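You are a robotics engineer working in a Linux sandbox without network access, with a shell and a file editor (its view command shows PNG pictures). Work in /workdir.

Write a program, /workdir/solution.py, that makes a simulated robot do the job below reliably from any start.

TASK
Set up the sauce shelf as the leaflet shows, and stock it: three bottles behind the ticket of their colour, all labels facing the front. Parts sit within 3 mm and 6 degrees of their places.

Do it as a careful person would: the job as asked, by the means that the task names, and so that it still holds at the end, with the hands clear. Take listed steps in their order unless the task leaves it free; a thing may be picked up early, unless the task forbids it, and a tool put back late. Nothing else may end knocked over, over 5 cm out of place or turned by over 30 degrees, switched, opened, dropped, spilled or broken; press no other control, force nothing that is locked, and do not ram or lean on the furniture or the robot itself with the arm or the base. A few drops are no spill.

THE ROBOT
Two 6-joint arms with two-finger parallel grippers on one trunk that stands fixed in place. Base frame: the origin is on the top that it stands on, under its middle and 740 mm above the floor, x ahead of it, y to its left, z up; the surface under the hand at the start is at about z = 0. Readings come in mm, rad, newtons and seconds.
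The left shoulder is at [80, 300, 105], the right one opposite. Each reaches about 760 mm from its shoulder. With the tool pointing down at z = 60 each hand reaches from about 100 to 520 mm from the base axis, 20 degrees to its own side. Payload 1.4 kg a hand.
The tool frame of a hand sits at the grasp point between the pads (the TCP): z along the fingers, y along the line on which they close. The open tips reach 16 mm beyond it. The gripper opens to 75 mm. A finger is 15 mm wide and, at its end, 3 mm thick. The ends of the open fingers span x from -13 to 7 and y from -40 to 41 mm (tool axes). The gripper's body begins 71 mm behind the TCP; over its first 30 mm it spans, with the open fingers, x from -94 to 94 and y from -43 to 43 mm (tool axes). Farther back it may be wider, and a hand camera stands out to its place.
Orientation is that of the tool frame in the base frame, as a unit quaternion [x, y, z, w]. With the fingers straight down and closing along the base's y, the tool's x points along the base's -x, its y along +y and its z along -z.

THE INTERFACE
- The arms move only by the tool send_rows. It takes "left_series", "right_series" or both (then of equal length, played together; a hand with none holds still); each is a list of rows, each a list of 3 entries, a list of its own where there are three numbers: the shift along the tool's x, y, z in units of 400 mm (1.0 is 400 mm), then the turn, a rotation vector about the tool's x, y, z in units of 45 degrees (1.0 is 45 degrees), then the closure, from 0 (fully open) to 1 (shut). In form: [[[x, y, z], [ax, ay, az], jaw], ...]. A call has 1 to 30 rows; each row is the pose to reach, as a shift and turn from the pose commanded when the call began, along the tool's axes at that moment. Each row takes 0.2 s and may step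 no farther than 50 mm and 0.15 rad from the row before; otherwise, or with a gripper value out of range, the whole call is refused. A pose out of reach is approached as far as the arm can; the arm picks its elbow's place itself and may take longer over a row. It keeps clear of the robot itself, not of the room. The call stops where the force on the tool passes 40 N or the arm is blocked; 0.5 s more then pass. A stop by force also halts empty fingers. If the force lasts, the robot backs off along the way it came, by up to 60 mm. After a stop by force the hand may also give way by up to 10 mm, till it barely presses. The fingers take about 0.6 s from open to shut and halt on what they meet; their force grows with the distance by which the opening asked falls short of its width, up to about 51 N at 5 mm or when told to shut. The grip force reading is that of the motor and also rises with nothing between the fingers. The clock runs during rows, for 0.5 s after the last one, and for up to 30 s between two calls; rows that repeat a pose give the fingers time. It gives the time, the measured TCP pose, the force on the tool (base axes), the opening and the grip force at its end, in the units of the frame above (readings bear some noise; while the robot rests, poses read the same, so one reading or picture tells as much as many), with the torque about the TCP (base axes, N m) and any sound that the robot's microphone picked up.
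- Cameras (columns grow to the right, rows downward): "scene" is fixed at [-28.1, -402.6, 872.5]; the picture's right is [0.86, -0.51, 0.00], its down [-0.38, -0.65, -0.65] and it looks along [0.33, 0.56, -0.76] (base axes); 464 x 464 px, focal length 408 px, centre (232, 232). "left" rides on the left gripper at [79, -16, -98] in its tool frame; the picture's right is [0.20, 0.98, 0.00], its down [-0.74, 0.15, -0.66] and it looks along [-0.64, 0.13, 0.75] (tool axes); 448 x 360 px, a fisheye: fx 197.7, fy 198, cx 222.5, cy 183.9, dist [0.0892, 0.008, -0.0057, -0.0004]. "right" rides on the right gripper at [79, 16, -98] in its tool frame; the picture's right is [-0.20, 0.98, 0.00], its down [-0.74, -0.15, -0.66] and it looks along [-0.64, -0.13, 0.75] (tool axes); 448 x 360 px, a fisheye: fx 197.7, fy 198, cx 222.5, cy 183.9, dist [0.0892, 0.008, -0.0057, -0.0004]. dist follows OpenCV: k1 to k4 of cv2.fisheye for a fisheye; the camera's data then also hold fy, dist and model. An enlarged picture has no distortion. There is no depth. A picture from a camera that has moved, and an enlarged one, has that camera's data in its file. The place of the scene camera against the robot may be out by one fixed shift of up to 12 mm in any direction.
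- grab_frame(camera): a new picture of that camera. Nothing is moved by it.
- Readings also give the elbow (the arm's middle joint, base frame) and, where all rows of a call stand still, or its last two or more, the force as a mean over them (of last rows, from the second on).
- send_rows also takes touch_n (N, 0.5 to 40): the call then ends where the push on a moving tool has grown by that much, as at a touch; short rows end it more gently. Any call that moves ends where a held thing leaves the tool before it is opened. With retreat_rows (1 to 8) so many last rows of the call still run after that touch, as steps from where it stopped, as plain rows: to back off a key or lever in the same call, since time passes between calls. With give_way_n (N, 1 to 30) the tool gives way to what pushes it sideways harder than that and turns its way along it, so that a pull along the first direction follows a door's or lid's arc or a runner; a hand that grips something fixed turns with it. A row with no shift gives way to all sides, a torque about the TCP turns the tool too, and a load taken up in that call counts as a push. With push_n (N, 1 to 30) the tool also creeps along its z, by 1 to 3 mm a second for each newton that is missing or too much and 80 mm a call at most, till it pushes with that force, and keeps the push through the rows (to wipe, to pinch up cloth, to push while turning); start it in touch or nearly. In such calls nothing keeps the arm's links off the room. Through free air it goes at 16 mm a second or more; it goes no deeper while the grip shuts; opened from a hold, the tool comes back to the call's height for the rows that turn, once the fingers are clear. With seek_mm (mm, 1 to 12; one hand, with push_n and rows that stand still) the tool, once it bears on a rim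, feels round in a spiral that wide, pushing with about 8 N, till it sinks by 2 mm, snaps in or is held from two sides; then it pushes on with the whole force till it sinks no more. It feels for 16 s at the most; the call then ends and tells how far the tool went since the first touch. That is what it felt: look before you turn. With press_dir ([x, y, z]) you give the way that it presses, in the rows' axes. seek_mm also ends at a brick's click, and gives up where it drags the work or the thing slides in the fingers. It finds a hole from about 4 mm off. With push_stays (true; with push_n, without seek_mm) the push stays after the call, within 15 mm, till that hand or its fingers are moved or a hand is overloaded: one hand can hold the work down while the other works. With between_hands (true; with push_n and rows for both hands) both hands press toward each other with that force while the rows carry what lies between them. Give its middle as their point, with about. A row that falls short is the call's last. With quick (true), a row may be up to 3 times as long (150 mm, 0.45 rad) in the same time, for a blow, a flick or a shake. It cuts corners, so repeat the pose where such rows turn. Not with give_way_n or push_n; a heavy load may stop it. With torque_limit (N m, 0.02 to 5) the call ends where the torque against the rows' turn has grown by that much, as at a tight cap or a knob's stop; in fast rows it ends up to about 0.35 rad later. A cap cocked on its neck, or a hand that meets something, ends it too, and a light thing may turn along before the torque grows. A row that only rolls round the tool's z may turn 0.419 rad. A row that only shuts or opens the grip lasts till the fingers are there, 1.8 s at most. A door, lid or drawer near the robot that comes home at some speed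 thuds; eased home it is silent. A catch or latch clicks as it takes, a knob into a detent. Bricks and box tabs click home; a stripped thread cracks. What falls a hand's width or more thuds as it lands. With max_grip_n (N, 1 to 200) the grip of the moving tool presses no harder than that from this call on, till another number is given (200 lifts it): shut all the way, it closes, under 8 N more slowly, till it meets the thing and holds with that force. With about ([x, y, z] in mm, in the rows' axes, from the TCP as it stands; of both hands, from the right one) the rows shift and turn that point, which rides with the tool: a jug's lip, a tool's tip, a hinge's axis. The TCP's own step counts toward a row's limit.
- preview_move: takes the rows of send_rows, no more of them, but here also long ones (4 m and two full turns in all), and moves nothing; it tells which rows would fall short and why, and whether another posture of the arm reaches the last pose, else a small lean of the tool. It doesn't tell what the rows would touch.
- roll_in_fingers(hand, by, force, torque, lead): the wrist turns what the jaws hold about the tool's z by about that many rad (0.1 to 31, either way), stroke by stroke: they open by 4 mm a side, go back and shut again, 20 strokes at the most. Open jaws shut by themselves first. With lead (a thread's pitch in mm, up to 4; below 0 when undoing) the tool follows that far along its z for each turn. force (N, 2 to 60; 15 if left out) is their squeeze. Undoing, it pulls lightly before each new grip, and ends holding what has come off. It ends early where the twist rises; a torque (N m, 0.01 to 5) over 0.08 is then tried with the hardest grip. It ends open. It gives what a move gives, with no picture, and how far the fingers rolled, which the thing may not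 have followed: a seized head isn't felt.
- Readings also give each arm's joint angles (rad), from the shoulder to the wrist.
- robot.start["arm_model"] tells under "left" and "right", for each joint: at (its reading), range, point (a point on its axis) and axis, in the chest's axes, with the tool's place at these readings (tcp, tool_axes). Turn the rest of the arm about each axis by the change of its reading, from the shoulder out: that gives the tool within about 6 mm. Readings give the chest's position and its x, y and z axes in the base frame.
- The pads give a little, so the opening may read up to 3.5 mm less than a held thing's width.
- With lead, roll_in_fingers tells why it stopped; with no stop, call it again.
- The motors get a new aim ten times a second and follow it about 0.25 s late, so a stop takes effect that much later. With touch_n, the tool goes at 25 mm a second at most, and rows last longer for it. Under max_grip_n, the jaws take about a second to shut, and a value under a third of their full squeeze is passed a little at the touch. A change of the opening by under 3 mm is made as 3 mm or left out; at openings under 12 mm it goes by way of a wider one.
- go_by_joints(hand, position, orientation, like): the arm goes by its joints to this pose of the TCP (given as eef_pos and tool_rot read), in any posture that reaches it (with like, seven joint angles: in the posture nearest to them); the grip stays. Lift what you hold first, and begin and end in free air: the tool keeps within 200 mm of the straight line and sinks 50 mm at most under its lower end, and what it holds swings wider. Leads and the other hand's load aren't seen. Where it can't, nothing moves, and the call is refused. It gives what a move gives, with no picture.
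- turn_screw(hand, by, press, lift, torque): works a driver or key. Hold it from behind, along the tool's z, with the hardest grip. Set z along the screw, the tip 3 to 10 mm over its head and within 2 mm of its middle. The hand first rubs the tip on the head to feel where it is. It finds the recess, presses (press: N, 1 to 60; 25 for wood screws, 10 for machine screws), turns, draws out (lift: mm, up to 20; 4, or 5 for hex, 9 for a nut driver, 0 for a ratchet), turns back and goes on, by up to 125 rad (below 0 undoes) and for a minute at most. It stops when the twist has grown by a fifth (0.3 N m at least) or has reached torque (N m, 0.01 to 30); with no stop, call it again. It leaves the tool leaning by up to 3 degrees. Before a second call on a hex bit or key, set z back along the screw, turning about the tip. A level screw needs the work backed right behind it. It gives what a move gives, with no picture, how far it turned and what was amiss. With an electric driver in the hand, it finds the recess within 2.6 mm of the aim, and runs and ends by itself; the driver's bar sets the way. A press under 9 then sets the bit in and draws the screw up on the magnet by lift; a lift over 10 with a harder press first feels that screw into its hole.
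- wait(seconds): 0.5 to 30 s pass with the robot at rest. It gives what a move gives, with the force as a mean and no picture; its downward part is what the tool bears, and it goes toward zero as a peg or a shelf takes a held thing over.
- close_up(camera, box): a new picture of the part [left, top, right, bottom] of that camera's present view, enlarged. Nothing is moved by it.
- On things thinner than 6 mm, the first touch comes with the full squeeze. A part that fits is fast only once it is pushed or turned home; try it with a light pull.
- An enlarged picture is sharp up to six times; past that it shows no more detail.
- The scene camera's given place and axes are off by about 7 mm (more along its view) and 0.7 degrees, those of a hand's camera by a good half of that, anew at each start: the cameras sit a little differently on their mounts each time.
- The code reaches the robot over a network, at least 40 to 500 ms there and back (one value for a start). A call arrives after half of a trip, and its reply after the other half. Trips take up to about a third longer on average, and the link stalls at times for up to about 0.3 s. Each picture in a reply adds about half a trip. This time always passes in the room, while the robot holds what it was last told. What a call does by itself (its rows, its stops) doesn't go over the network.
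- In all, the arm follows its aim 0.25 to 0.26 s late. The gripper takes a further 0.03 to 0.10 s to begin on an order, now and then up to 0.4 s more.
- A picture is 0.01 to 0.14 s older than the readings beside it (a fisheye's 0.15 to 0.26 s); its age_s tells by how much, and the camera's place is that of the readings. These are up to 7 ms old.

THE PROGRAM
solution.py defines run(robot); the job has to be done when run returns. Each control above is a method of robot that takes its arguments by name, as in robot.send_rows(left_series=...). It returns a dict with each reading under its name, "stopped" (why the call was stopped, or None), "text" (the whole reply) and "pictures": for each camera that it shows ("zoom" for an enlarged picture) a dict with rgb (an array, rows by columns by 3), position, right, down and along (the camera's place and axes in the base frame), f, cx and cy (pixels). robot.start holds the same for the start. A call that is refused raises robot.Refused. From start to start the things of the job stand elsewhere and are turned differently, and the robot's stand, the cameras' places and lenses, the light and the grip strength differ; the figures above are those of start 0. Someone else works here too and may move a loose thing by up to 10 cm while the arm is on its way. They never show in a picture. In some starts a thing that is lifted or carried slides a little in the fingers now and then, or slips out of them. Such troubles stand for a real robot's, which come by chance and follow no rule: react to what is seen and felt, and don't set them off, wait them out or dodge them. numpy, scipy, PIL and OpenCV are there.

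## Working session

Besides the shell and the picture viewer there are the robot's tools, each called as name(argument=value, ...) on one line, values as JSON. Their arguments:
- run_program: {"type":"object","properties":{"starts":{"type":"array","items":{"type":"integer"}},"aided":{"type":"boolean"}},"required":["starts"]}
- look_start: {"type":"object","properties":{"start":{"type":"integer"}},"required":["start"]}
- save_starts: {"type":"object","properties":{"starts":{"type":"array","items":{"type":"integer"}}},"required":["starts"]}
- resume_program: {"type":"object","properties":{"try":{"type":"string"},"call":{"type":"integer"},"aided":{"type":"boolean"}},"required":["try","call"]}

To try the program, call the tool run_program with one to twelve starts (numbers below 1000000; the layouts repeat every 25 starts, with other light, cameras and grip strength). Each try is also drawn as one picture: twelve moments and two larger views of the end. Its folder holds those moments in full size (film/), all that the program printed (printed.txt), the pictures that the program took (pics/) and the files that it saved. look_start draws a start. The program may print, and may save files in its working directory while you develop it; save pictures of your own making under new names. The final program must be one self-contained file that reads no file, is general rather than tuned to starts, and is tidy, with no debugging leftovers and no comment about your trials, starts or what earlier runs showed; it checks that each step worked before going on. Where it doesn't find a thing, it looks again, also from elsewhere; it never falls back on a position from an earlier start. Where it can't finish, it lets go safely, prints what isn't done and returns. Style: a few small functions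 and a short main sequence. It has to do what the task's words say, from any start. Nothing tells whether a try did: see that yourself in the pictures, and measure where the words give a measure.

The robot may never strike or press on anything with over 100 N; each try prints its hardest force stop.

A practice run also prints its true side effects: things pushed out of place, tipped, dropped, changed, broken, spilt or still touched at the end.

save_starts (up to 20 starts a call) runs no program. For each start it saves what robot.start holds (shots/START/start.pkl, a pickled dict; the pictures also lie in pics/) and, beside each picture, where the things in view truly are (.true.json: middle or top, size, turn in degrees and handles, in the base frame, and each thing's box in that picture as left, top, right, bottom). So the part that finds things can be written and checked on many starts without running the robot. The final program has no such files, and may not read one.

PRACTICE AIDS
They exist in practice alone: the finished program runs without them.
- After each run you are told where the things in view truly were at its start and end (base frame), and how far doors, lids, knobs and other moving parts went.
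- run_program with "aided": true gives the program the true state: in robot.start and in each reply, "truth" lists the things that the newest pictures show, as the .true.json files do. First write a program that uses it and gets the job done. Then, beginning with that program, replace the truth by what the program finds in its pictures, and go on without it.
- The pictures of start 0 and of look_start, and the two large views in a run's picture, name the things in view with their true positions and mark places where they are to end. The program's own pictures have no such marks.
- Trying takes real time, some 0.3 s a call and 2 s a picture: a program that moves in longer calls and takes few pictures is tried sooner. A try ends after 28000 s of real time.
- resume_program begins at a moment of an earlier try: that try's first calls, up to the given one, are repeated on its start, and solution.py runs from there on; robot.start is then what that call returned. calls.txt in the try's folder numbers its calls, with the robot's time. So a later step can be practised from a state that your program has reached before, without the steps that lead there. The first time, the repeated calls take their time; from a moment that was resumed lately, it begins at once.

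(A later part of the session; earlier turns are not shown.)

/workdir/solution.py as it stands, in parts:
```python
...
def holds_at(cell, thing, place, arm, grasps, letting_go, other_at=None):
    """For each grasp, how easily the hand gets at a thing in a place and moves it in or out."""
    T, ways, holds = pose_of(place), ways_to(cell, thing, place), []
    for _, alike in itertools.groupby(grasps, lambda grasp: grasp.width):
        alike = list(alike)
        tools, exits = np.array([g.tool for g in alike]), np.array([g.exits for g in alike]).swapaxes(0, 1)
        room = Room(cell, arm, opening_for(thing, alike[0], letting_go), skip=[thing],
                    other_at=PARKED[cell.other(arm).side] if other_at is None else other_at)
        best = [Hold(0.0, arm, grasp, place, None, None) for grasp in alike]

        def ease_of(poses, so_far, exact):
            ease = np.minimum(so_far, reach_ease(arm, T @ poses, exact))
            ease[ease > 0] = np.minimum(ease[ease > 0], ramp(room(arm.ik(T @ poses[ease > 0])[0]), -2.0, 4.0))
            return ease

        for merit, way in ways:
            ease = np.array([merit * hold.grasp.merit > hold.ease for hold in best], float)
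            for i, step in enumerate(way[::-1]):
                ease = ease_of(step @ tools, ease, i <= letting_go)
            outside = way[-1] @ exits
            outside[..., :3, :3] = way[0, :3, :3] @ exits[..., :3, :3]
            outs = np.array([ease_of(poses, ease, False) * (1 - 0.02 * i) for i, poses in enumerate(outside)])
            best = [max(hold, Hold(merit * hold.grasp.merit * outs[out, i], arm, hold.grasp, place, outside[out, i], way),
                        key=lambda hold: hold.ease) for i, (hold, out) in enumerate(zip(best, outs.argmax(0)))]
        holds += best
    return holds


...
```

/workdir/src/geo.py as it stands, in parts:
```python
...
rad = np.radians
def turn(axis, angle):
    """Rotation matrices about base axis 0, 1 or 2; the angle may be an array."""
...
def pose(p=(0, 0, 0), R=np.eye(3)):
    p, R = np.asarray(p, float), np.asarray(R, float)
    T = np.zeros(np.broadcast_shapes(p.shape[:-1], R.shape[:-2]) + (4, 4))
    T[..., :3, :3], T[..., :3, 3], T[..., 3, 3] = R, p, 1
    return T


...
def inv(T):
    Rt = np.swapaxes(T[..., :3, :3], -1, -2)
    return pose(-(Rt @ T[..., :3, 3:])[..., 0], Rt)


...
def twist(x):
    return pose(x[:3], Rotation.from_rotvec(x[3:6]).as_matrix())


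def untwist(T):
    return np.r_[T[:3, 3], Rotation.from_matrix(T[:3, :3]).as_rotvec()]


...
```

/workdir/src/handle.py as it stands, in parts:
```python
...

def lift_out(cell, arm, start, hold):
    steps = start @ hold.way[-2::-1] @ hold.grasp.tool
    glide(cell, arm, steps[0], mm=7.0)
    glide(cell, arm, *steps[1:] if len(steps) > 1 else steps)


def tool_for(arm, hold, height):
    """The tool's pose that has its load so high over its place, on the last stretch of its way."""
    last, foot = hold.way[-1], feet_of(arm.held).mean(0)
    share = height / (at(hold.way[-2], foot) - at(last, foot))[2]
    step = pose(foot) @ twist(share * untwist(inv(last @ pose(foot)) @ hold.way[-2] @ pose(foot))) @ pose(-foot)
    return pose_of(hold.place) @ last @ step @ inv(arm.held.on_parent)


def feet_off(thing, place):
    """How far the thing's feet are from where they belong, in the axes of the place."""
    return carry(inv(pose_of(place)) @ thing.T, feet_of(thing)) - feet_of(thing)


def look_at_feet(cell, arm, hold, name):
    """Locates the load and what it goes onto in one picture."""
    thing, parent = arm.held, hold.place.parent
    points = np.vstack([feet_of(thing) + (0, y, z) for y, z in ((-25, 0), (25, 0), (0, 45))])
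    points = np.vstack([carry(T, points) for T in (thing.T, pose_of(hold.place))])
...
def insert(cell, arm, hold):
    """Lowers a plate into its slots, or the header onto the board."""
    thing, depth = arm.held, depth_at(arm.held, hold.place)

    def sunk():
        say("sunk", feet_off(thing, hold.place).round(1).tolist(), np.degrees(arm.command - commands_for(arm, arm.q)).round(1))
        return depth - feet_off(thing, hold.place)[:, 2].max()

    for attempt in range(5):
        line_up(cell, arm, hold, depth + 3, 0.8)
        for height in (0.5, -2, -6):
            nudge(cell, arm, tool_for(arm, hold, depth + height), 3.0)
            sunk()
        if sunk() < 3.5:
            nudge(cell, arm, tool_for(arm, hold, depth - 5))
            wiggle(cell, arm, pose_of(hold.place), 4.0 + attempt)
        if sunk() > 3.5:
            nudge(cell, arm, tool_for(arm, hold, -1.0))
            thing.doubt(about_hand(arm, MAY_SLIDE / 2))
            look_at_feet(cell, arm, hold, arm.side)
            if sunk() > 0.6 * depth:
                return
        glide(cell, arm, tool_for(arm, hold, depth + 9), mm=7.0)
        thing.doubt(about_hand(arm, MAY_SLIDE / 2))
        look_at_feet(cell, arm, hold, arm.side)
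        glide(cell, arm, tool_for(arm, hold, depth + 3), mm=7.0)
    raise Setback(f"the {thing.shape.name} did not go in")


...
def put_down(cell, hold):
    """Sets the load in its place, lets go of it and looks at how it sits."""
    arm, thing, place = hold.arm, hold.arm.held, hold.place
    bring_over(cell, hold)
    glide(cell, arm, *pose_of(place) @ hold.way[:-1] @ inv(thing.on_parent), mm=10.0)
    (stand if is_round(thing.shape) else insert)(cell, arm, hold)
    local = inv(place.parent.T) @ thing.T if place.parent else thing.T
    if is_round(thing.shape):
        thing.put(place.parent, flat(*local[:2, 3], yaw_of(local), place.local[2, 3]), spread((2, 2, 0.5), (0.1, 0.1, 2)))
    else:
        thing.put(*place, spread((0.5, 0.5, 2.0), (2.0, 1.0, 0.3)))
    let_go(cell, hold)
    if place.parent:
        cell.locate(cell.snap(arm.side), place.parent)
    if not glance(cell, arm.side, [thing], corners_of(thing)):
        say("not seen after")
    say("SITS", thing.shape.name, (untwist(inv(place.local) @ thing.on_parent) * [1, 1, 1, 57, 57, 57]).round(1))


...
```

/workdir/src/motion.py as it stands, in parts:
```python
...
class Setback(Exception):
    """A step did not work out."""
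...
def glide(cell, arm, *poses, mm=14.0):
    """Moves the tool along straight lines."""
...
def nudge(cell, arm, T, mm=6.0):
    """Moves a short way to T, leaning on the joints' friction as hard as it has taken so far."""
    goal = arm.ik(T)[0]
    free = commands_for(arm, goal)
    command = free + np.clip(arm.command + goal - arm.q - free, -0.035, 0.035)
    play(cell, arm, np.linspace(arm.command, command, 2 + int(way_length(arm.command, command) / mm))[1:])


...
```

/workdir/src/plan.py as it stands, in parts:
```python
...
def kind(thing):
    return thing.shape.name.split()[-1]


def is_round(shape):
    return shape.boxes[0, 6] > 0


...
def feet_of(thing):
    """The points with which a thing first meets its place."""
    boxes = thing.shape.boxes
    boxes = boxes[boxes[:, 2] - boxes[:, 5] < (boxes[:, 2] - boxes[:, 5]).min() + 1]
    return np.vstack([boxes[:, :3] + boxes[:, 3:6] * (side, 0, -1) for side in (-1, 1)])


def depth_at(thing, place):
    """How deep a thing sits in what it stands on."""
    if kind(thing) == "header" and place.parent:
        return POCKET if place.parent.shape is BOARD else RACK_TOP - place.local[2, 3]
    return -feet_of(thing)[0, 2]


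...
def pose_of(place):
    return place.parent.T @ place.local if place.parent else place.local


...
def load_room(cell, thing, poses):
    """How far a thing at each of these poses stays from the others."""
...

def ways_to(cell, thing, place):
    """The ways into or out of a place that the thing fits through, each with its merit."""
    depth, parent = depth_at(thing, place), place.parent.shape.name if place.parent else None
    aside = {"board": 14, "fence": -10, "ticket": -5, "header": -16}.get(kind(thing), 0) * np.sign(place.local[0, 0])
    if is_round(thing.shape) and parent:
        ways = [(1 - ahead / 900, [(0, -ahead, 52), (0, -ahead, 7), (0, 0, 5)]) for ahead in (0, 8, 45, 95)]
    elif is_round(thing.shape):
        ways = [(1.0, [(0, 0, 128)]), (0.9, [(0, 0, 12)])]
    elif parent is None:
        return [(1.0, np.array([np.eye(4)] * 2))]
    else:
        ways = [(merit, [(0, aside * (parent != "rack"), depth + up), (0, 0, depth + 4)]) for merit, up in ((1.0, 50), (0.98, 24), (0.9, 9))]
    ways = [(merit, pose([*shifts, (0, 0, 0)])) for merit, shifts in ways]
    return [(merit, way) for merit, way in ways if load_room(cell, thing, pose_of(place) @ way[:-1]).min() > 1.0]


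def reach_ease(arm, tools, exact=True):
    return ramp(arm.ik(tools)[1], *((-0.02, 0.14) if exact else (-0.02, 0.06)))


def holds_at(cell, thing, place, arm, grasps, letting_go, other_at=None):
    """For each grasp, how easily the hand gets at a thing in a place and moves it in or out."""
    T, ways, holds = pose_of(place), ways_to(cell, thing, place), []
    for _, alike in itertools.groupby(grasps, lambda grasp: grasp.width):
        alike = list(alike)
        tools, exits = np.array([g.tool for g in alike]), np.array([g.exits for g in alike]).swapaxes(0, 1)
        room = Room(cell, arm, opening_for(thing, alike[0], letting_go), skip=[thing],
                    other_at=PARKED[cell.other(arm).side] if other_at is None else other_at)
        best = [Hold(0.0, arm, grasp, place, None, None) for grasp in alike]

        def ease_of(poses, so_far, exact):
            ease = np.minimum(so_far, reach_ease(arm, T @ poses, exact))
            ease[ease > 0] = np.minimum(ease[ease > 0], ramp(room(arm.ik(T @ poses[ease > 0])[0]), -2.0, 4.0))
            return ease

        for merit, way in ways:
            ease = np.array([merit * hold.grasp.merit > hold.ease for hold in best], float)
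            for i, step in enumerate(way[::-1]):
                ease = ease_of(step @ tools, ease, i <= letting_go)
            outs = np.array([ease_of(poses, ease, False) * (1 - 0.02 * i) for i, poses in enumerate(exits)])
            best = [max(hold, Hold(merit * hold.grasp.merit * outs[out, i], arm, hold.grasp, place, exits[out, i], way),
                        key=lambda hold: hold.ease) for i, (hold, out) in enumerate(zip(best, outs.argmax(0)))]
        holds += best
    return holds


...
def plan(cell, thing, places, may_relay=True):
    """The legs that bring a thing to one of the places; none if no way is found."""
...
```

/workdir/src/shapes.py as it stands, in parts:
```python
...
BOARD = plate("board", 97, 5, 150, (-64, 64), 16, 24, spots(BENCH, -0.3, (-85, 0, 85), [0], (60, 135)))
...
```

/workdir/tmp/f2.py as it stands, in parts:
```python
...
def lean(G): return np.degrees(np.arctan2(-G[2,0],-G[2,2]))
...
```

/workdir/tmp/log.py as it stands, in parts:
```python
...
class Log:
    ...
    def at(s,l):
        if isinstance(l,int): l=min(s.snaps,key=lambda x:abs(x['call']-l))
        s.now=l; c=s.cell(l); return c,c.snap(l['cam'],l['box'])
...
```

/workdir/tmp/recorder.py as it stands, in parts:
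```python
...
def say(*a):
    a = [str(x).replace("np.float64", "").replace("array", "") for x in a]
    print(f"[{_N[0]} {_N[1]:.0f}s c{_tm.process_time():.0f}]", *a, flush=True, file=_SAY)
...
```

View /workdir/tmp/a.png

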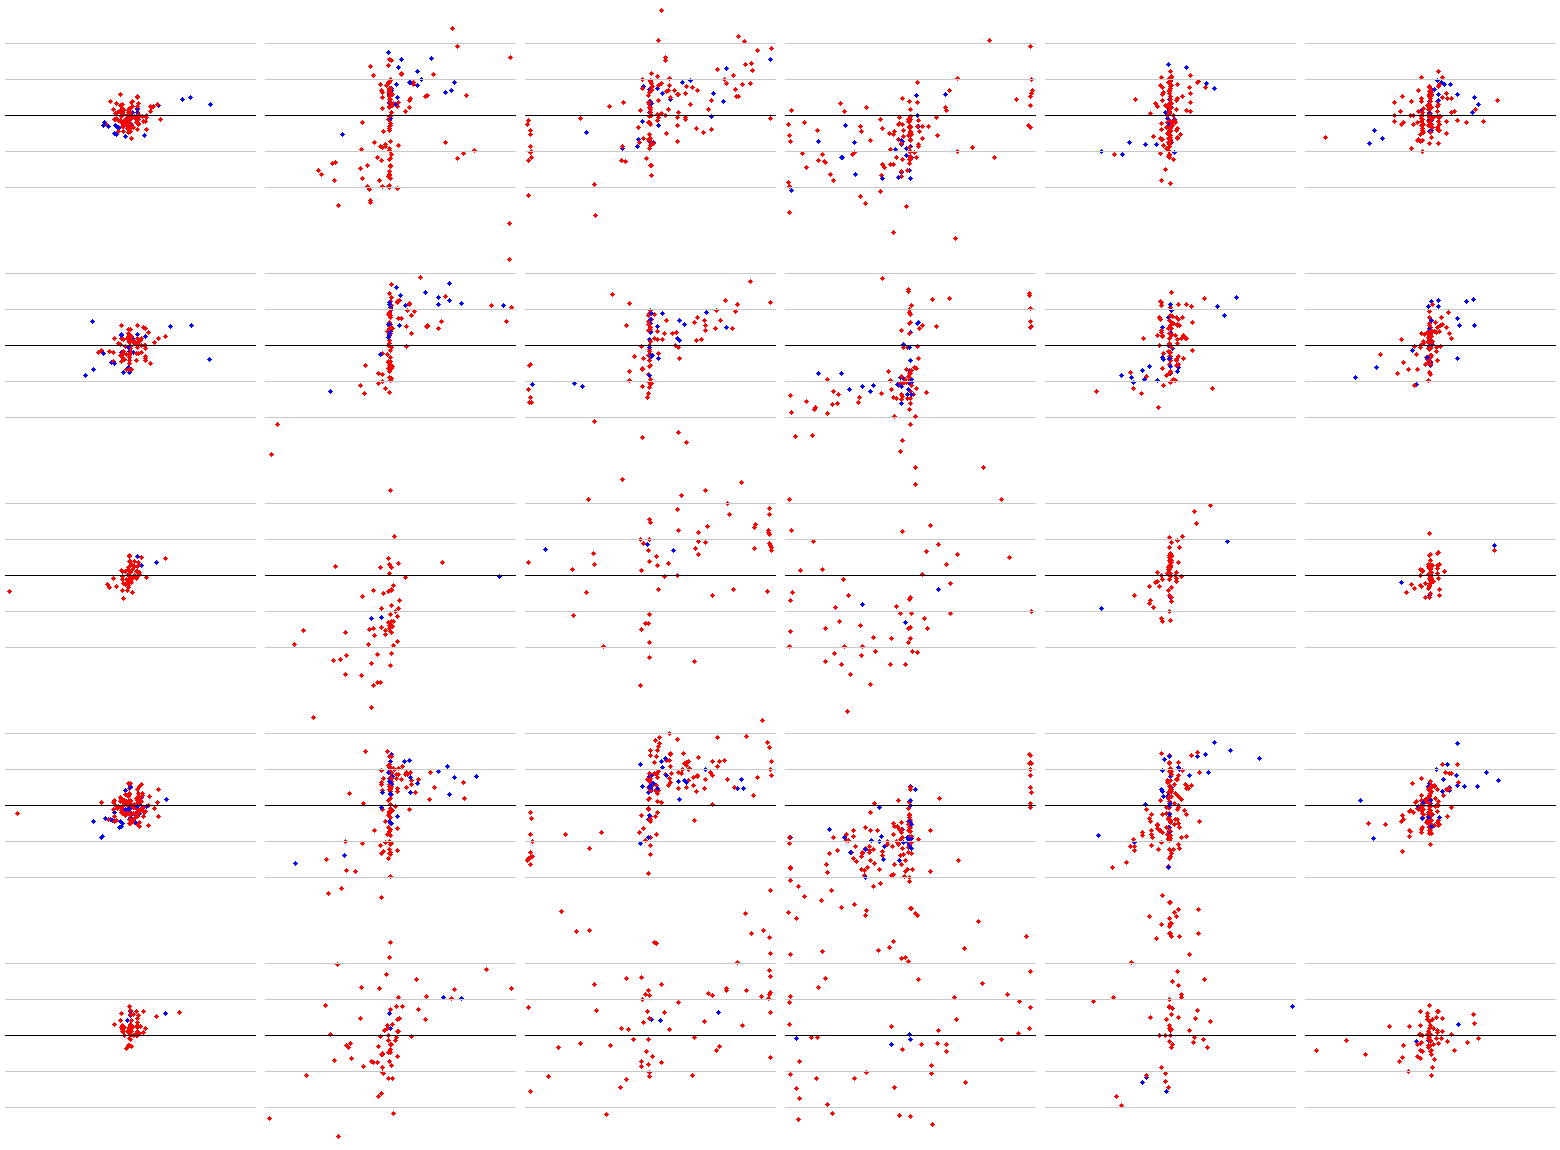

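```bash
cd /workdir && python - <<'E'
s=open('src/plan.py').read()
old=s[s.index("def ways_to("):s.index("def reach_ease(")]
new='''def way_of(thing, steps):
    """Poses from rows of how far a thing's foot is to the back and up, and how many degrees it leans."""
    foot, steps = pose(feet_of(thing).mean(0)), np.array(steps, float)
    return foot @ pose(np.c_[0 * steps[:, 0], steps[:, :2]], turn(0, rad(steps[:, 2]))) @ inv(foot)


def ways_to(cell, thing, place):
    """The ways into or out of a place that the thing fits through, each with its merit."""
    depth, parent = depth_at(thing, place), place.parent.shape.name if place.parent else None
    aside = {"board": 14, "fence": -10, "ticket": -5, "header": -16}.get(kind(thing), 0) * np.sign(place.local[0, 0])
    if is_round(thing.shape) and parent:
        ways = [(1 - ahead / 900, [(-ahead, 52, 0), (-ahead, 7, 0), (0, 5, 0)]) for ahead in (0, 8, 45, 95)]
    elif is_round(thing.shape):
        ways = [(1.0, [(0, 128, 0)]), (0.9, [(0, 12, 0)])]
    elif parent is None:
        return [(1.0, np.array([np.eye(4)] * 2))]
    else:
        ways = [(merit, [(aside * (parent != "rack"), depth + up, 0), (0, depth + 4, 0)]) for merit, up in ((1.0, 50), (0.98, 24), (0.9, 9))]
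        # Tabs that are nearly out of their slots have room to lean.
        ways += [(0.9 - abs(tilt) / 25, [(0, depth + 11, 1.5 * tilt), (0, depth + 3, tilt), (0, depth - 7, 0.4 * tilt), (0, depth - 14, 0.1 * tilt)])
                 for tilt in (-7, -3.5, 3.5, 7) if thing.shape is BOARD]
    ways = [(merit, way_of(thing, [*steps, (0, 0, 0)])) for merit, steps in ways]
    return [(merit, way) for merit, way in ways if load_room(cell, thing, pose_of(place) @ way[:2 if thing.shape is BOARD else -1]).min() > 1.0]


'''
s=s.replace(old,new)
s=s.replace("""            outs = np.array([ease_of(poses, ease, False) * (1 - 0.02 * i) for i, poses in enumerate(exits)])
""","""            outside = pose(exits[..., :3, 3], way[0, :3, :3] @ exits[..., :3, :3])
            outs = np.array([ease_of(poses, ease, False) * (1 - 0.02 * i) for i, poses in enumerate(outside)])
""").replace("place, exits[out, i], way)","place, outside[out, i], way)")
s=s.replace("ease = ease_of(step @ tools, ease, i <= letting_go)","ease = ease_of(step @ tools, ease, i <= letting_go and len(way) < 5)")
open('src/plan.py','w').write(s)
s=open('src/handle.py').read()
old=s[s.index("def lift_out("):s.index("def feet_off(")]
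new='''def lift_out(cell, arm, start, hold):
    """Draws the load out of its place; if it jams, it is set back."""
    steps = start @ hold.way[::-1] @ hold.grasp.tool
    for T in steps[1:-1]:
        glide(cell, arm, T, mm=7.0)
        if T[2, 3] - arm.T[2, 3] > 4:
            nudge(cell, arm, T)
        say("lift lag", (T[:3, 3] - arm.T[:3, 3]).round(1))
        if T[2, 3] - arm.T[2, 3] > 4:
            glide(cell, arm, steps[0], mm=7.0)
            raise Setback(f"the {arm.held.shape.name} jams")
    glide(cell, arm, steps[-1])


def tool_for(arm, hold, height):
    """The tool's pose that has its load so high over its place, on its way."""
    foot = pose(feet_of(arm.held).mean(0))
    steps = np.array([untwist(inv(foot) @ step @ foot) for step in hold.way[::-1]])
    step = np.array([np.interp(height, steps[:, 2], column) for column in steps.T])
    return pose_of(hold.place) @ pose((0, 0, min(height, 0))) @ foot @ twist(step) @ inv(foot) @ inv(arm.held.on_parent)


'''
s=s.replace(old,new)
s=s.replace("""            nudge(cell, arm, tool_for(arm, hold, -1.0))
""","""            for height in [*(depth - np.array([12, 17]))[:len(hold.way) - 3], -1.0]:
                nudge(cell, arm, tool_for(arm, hold, height))
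""")
s=s.replace("""    glide(cell, arm, *pose_of(place) @ hold.way[:-1] @ inv(thing.on_parent), mm=10.0)
""","""    clear = [step for step in hold.way if at(step, feet_of(thing).mean(0))[2] > feet_of(thing)[0, 2] + depth_at(thing, place)]
    glide(cell, arm, *pose_of(place) @ np.array(clear) @ inv(thing.on_parent), mm=10.0)
""")
open('src/handle.py','w').write(s)
E
cd tmp; python f2.py p 2 7 18 21 22 5
```

```text
2 [375. 187. -88.] B .94Ll40x0z120.57 H .94Ll40x0>Rl70x61.68 F .99Ll20x0.99 T y.99Ll10x0.66 b.96Ll30x0.55 g.65Rl10x7>Ll10x0.66 6s
7 [354. 380. -90.] B .68Ll50x0z140>Rl80x85z140.11 H .97Ll10x0>Rl90x90.44 F .99Ll20x0.99 T b.96Ll-0x0.59 y.46Ll-10E>Ll-0x0.70 g.46Rl-0E>Ll-10x0.53 6s
18 [378. 196. -85.] B .66Ll60x0z140.66 H .96Ll30x0>Rl80x61.66 F .99Ll20x0.99 T b.96Ll-0x0.70 g.96Ll-0x0.70 y.96Ll-0x0.70 3s
21 [322. 178. -93.] B .84Ll20x-29z95.65 H .89Ll60x0>Rl60x31.80 F .99Ll20x0.99 T b.96Ll-0x0.70 y.96Ll-0x0.70 g.96Ll-0x0.70 6s
22 [272. 295.  97.] B NONE H .96Ll20x0>Rl80x-61.66 F .99Ll20x0.99 T b.96Ll-0x0.70 g.99Ll20x0.59 y.94Ll-10x0.53 6s
5 [382. 191.  75.] B .74Ll10x29z95.65 H .87Ll-0x31>Rl100x-61.61 F .99Ll10x0.80 T b.99Ll20x0.58 y.96Ll-0x0.56 g.99Rl10x0>Ll-0x0.51 9s
```

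```bash
cd /workdir && ls && wc -l src/*.py
```

```text
build.py
old
pics
runs
shots
solution.py
src
start0
tmp
   71 src/belief.py
  191 src/body.py
  158 src/geo.py
  196 src/handle.py
   80 src/job.py
   80 src/label.py
  142 src/motion.py
  237 src/plan.py
  129 src/room.py
  143 src/shapes.py
  261 src/sight.py
  257 src/survey.py
 1945 total
```

```bash
cd /workdir && cat src/handle.py src/job.py
```

```text
from plan import *

FRESH_GRIP = spread((1.5, 0.6, 1.5), (0.8, 1.0, 0.8))
MAY_SLIDE = spread((2.5, 0.2, 2.5), (0.3, 2.5, 0.3))


def about_hand(arm, sigma):
    """A doubt in the axes of the tool, as one of the thing that it holds."""
    return adjoint(inv(arm.held.on_parent)) * sigma


def glance(cell, name, things, points):
    """Locates things in an enlarged picture of some points; tells whether all of them were found."""
    picture, found = cell.zoom(name, points), []
    for thing in things:
        found.append(cell.locate(picture, thing, count=14))
        if found[-1] and is_round(thing.shape):
            read_label(cell, picture, thing)
    return all(found)


def holding(arm, grasp):
    return grasp.width - 4.5 < arm.gap < grasp.width + 2.5 and arm.gap > 1.2


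def pick_up(cell, thing, hold):
    """Goes to a thing, makes sure of where it is and takes hold of it."""
    arm, giver = hold.arm, thing.parent if isinstance(thing.parent, Arm) else None
    if not giver:
        park(cell, cell.other(arm))
    arm.opening = opening_for(thing, hold.grasp, False)
    travel(cell, arm, arm.ik(thing.T @ hold.outside)[0])
    if thing.parent and not giver:
        cell.locate(cell.snap(arm.side), thing.parent, whole=True)
    if not glance(cell, arm.side, [thing], corners_of(thing)):
        raise Setback(f"the {thing.shape.name} is not where it was")
    tool = thing.T @ hold.way[-1] @ hold.grasp.tool
    settle(cell, arm, thing.T @ hold.outside, within=3.0, tries=1)
    glide(cell, arm, tool)
    settle(cell, arm, tool)
    start = thing.T
    grip(cell, arm, 0)
    if not holding(arm, hold.grasp):
        grip(cell, arm, opening_for(thing, hold.grasp, False))
        glide(cell, arm, thing.T @ hold.outside)
        raise Setback(f"the fingers did not close well on the {thing.shape.name}")
    arm.held, in_hand = thing, inv(hold.grasp.tool)
    thing.put(arm, in_hand, adjoint(hold.grasp.tool) * FRESH_GRIP)
    return start


def lift_out(cell, arm, start, hold):
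    """Draws the load out of its place; if it jams, it is set back."""
    steps = start @ hold.way[::-1] @ hold.grasp.tool
    for T in steps[1:-1]:
        glide(cell, arm, T, mm=7.0)
        if T[2, 3] - arm.T[2, 3] > 4:
            nudge(cell, arm, T)
        say("lift lag", (T[:3, 3] - arm.T[:3, 3]).round(1))
        if T[2, 3] - arm.T[2, 3] > 4:
            glide(cell, arm, steps[0], mm=7.0)
            raise Setback(f"the {arm.held.shape.name} jams")
    glide(cell, arm, steps[-1])


def tool_for(arm, hold, height):
    """The tool's pose that has its load so high over its place, on its way."""
    foot = pose(feet_of(arm.held).mean(0))
    steps = np.array([untwist(inv(foot) @ step @ foot) for step in hold.way[::-1]])
    step = np.array([np.interp(height, steps[:, 2], column) for column in steps.T])
    return pose_of(hold.place) @ pose((0, 0, min(height, 0))) @ foot @ twist(step) @ inv(foot) @ inv(arm.held.on_parent)


def feet_off(thing, place):
    """How far the thing's feet are from where they belong, in the axes of the place."""
    return carry(inv(pose_of(place)) @ thing.T, feet_of(thing)) - feet_of(thing)


def look_at_feet(cell, arm, hold, name):
    """Locates the load and what it goes onto in one picture."""
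    thing, parent = arm.held, hold.place.parent
    points = np.vstack([feet_of(thing) + (0, y, z) for y, z in ((-25, 0), (25, 0), (0, 45))])
    points = np.vstack([carry(T, points) for T in (thing.T, pose_of(hold.place))])
    return glance(cell, name, [parent, thing] if parent else [thing], points)


def line_up(cell, arm, hold, height, within):
    """Brings the load's feet right over their places, by sight."""
    for _ in range(4):
        feet = carry(arm.held.on_parent, feet_of(arm.held))
        settle(cell, arm, tool_for(arm, hold, height), feet, within, 2)
        look_at_feet(cell, arm, hold, arm.side)
        off = feet_off(arm.held, hold.place)
        say("line up", off.round(1).tolist())
        if abs(off[:, :2]).max() < within:
            return


def wiggle(cell, arm, T, size):
    """Rubs the load round in a widening loop in the x and y of T."""
    angles = np.arange(1, 19) * 1.05
    loop = size * np.r_[np.linspace(0.3, 1, 14), 0.7, 0.5, 0.25, 0][:, None] * np.c_[0.7 * np.cos(angles), np.sin(angles), 0 * angles]
    play(cell, arm, arm.command + arm.ik(pose(loop @ T[:3, :3].T) @ arm.T)[0] - arm.q)


def insert(cell, arm, hold):
    """Lowers a plate into its slots, or the header onto the board."""
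    thing, depth = arm.held, depth_at(arm.held, hold.place)

    def sunk():
        say("sunk", feet_off(thing, hold.place).round(1).tolist(), np.degrees(arm.command - commands_for(arm, arm.q)).round(1))
        return depth - feet_off(thing, hold.place)[:, 2].max()

    for attempt in range(5):
        line_up(cell, arm, hold, depth + 3, 0.8)
        for height in (0.5, -2, -6):
            nudge(cell, arm, tool_for(arm, hold, depth + height), 3.0)
            sunk()
        if sunk() < 3.5:
            nudge(cell, arm, tool_for(arm, hold, depth - 5))
            wiggle(cell, arm, pose_of(hold.place), 4.0 + attempt)
        if sunk() > 3.5:
            for height in [*(depth - np.array([12, 17]))[:len(hold.way) - 3], -1.0]:
                nudge(cell, arm, tool_for(arm, hold, height))
            thing.doubt(about_hand(arm, MAY_SLIDE / 2))
            look_at_feet(cell, arm, hold, arm.side)
            if sunk() > 0.6 * depth:
                return
        glide(cell, arm, tool_for(arm, hold, depth + 9), mm=7.0)
        thing.doubt(about_hand(arm, MAY_SLIDE / 2))
        look_at_feet(cell, arm, hold, arm.side)
        glide(cell, arm, tool_for(arm, hold, depth + 3), mm=7.0)
    raise Setback(f"the {thing.shape.name} did not go in")


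def stand(cell, arm, hold):
    """Lowers a bottle until it stands."""
    if hold.place.parent:
        line_up(cell, arm, hold, 4.0, 1.0)
    for height in (1.5, -1.0, -1.5, -1.5):
        nudge(cell, arm, tool_for(arm, hold, height), 4.0)
        say("stand", feet_off(arm.held, hold.place).round(1).tolist(), np.degrees(arm.command - commands_for(arm, arm.q)).round(1))


def bring_over(cell, hold):
    """Carries the load to where its way into a place starts, and looks at it there."""
    arm, thing = hold.arm, hold.arm.held
    travel(cell, arm, arm.ik(pose_of(hold.place) @ hold.way[0] @ inv(thing.on_parent))[0])
    thing.doubt(about_hand(arm, MAY_SLIDE))
    if hold.place.parent and not cell.locate(cell.snap(arm.side), hold.place.parent, whole=True):
        say("parent not found")
    if not glance(cell, arm.side, [thing], corners_of(thing)):
        say("load not found")


def let_go(cell, hold):
    """Opens the fingers and backs off."""
    arm, thing = hold.arm, hold.arm.held
    outside = arm.T @ inv(hold.way[-1] @ hold.grasp.tool) @ hold.outside
    arm.held = None
    play(cell, arm, [(arm.command + arm.read) / 2])
    grip(cell, arm, opening_for(thing, hold.grasp, True))
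    glide(cell, arm, outside)


def put_down(cell, hold):
    """Sets the load in its place, lets go of it and looks at how it sits."""
    arm, thing, place = hold.arm, hold.arm.held, hold.place
    bring_over(cell, hold)
    clear = [step for step in hold.way if at(step, feet_of(thing).mean(0))[2] > feet_of(thing)[0, 2] + depth_at(thing, place)]
    glide(cell, arm, *pose_of(place) @ np.array(clear) @ inv(thing.on_parent), mm=10.0)
    (stand if is_round(thing.shape) else insert)(cell, arm, hold)
    local = inv(place.parent.T) @ thing.T if place.parent else thing.T
    if is_round(thing.shape):
        thing.put(place.parent, flat(*local[:2, 3], yaw_of(local), place.local[2, 3]), spread((2, 2, 0.5), (0.1, 0.1, 2)))
    else:
        thing.put(*place, spread((0.5, 0.5, 2.0), (2.0, 1.0, 0.3)))
    let_go(cell, hold)
    if place.parent:
        cell.locate(cell.snap(arm.side), place.parent)
    if not glance(cell, arm.side, [thing], corners_of(thing)):
        say("not seen after")
    say("SITS", thing.shape.name, (untwist(inv(place.local) @ thing.on_parent) * [1, 1, 1, 57, 57, 57]).round(1))


def move(cell, thing, legs):
    """Carries out the first of the legs, and the second too if the thing is handed over between them."""
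    start = pick_up(cell, thing, legs[0].pick)
    lift_out(cell, legs[0].pick.arm, start, legs[0].pick)
    if len(legs) > 1 and kind(thing) not in ("bottle", "ticket"):
        bring_over(cell, legs[0].put)
        pick_up(cell, thing, legs[1].pick)
        let_go(cell, legs[0].put)
        park(cell, legs[0].put.arm)
        legs = legs[1:]
    put_down(cell, legs[0].put)
from handle import *

Goal = namedtuple("Goal", "name places")


def on_deck(cell, name, x, y, *yaws):
    return Goal(name, [Place(cell.deck, flat(x, y, rad(yaw), DECK_TOP)) for yaw in yaws])


def steps_of(cell):
    """The leaflet's steps; the goals within a step may be reached in any order."""
    yield [on_deck(cell, "divider", x, DIVIDER_Y, -90, 90) for x in DIVIDER_X]
    yield [on_deck(cell, "board", 0, BOARD_Y, 0, 180)]
    board, = cell.named("board")
    yield [Goal("header", [Place(board, flat(0, 0, np.pi * (board.local[0, 0] < 0), 2 * BOARD.boxes[0, 5] - POCKET))])]
    yield [on_deck(cell, "fence", 0, FENCE_Y, 0, 180)]
    yield [on_deck(cell, colour + " ticket", x, TICKET_Y, 0) for colour, x in LANES.items()]
    for y in ROWS_Y:
        yield [on_deck(cell, colour + " bottle", x, y, 0) for colour, x in LANES.items()]


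def sits_in(thing, place, mm=2.5, degrees=5.0):
    off = untwist(inv(place.local) @ thing.on_parent)
    return thing.parent is place.parent and norm(off[:3]) < mm and norm(off[3:]) < rad(degrees)


def fills(thing, goal, *limits):
    return thing.shape.name == goal.name and any(sits_in(thing, place, *limits) for place in goal.places)


def find_label(cell, bottle):
    """Looks at a bottle from one side after another until its label has been read."""
    point = middle_of(bottle)
    for angle in rad([0, 70, -70, 130, -130, 180]):
        arm, side = nearest_arm(cell, point - [0, 80, 0]), turn(2, angle)[:, 0]

        def liking(Q, rays):
            return rays @ side - 3 * abs(rays[:, 2] + 0.6) + 2 * in_sight(cell, point, point - 200 * rays, bottle)

        if not bottle.labelled and look_from(cell, arm, point, 200, liking):
            glance(cell, arm.side, [bottle], corners_of(bottle))


def do_step(cell, goals, done):
    """Fills the goals, the easiest first."""
    relayed = []
    for _ in range(4 * len(goals)):
        left = [goal for goal in goals if not any(fills(thing, goal) for thing in cell.things)]
        if not left:
            break
        mark(cell)
        options = []
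        for goal in left:
            things = [t for t in cell.named(goal.name) if t not in done and not any(fills(t, other) for other in goals)]
            things = [t for t in things if fills(t, goal, 20, 180)] or [t for t in things if t in relayed] or things
            for thing in things:
                if is_round(thing.shape):
                    find_label(cell, thing)
                options.append((thing, plan(cell, thing, goal.places, relayed.count(thing) < 2)))
        thing, legs = max(options, key=lambda option: (worth(option[1]) + (option[0] in relayed)) if option[1] else -1)
        if not legs:
            raise Setback(f"no way was found to bring the {thing.shape.name} to its place")
        say("PLAN", thing.shape.name, [(h.arm.side, round(h.ease, 2), h.grasp.tool[:3, 3].round(), round(np.degrees(np.arctan2(-h.grasp.tool[2, 0], -h.grasp.tool[2, 2]))), len(h.way)) for leg in legs for h in leg])
        move(cell, thing, legs)
        relayed += [thing] * (len(legs) - 1)
    done += [thing for thing in cell.things if any(fills(thing, goal) for goal in goals)]


def set_up(cell):
    done = []
    for goals in steps_of(cell):
        do_step(cell, goals, done)
    for arm in cell.arms.values():
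        park(cell, arm)


def run(robot):
    cell = Cell(robot)
    survey(cell)
    set_up(cell)
```

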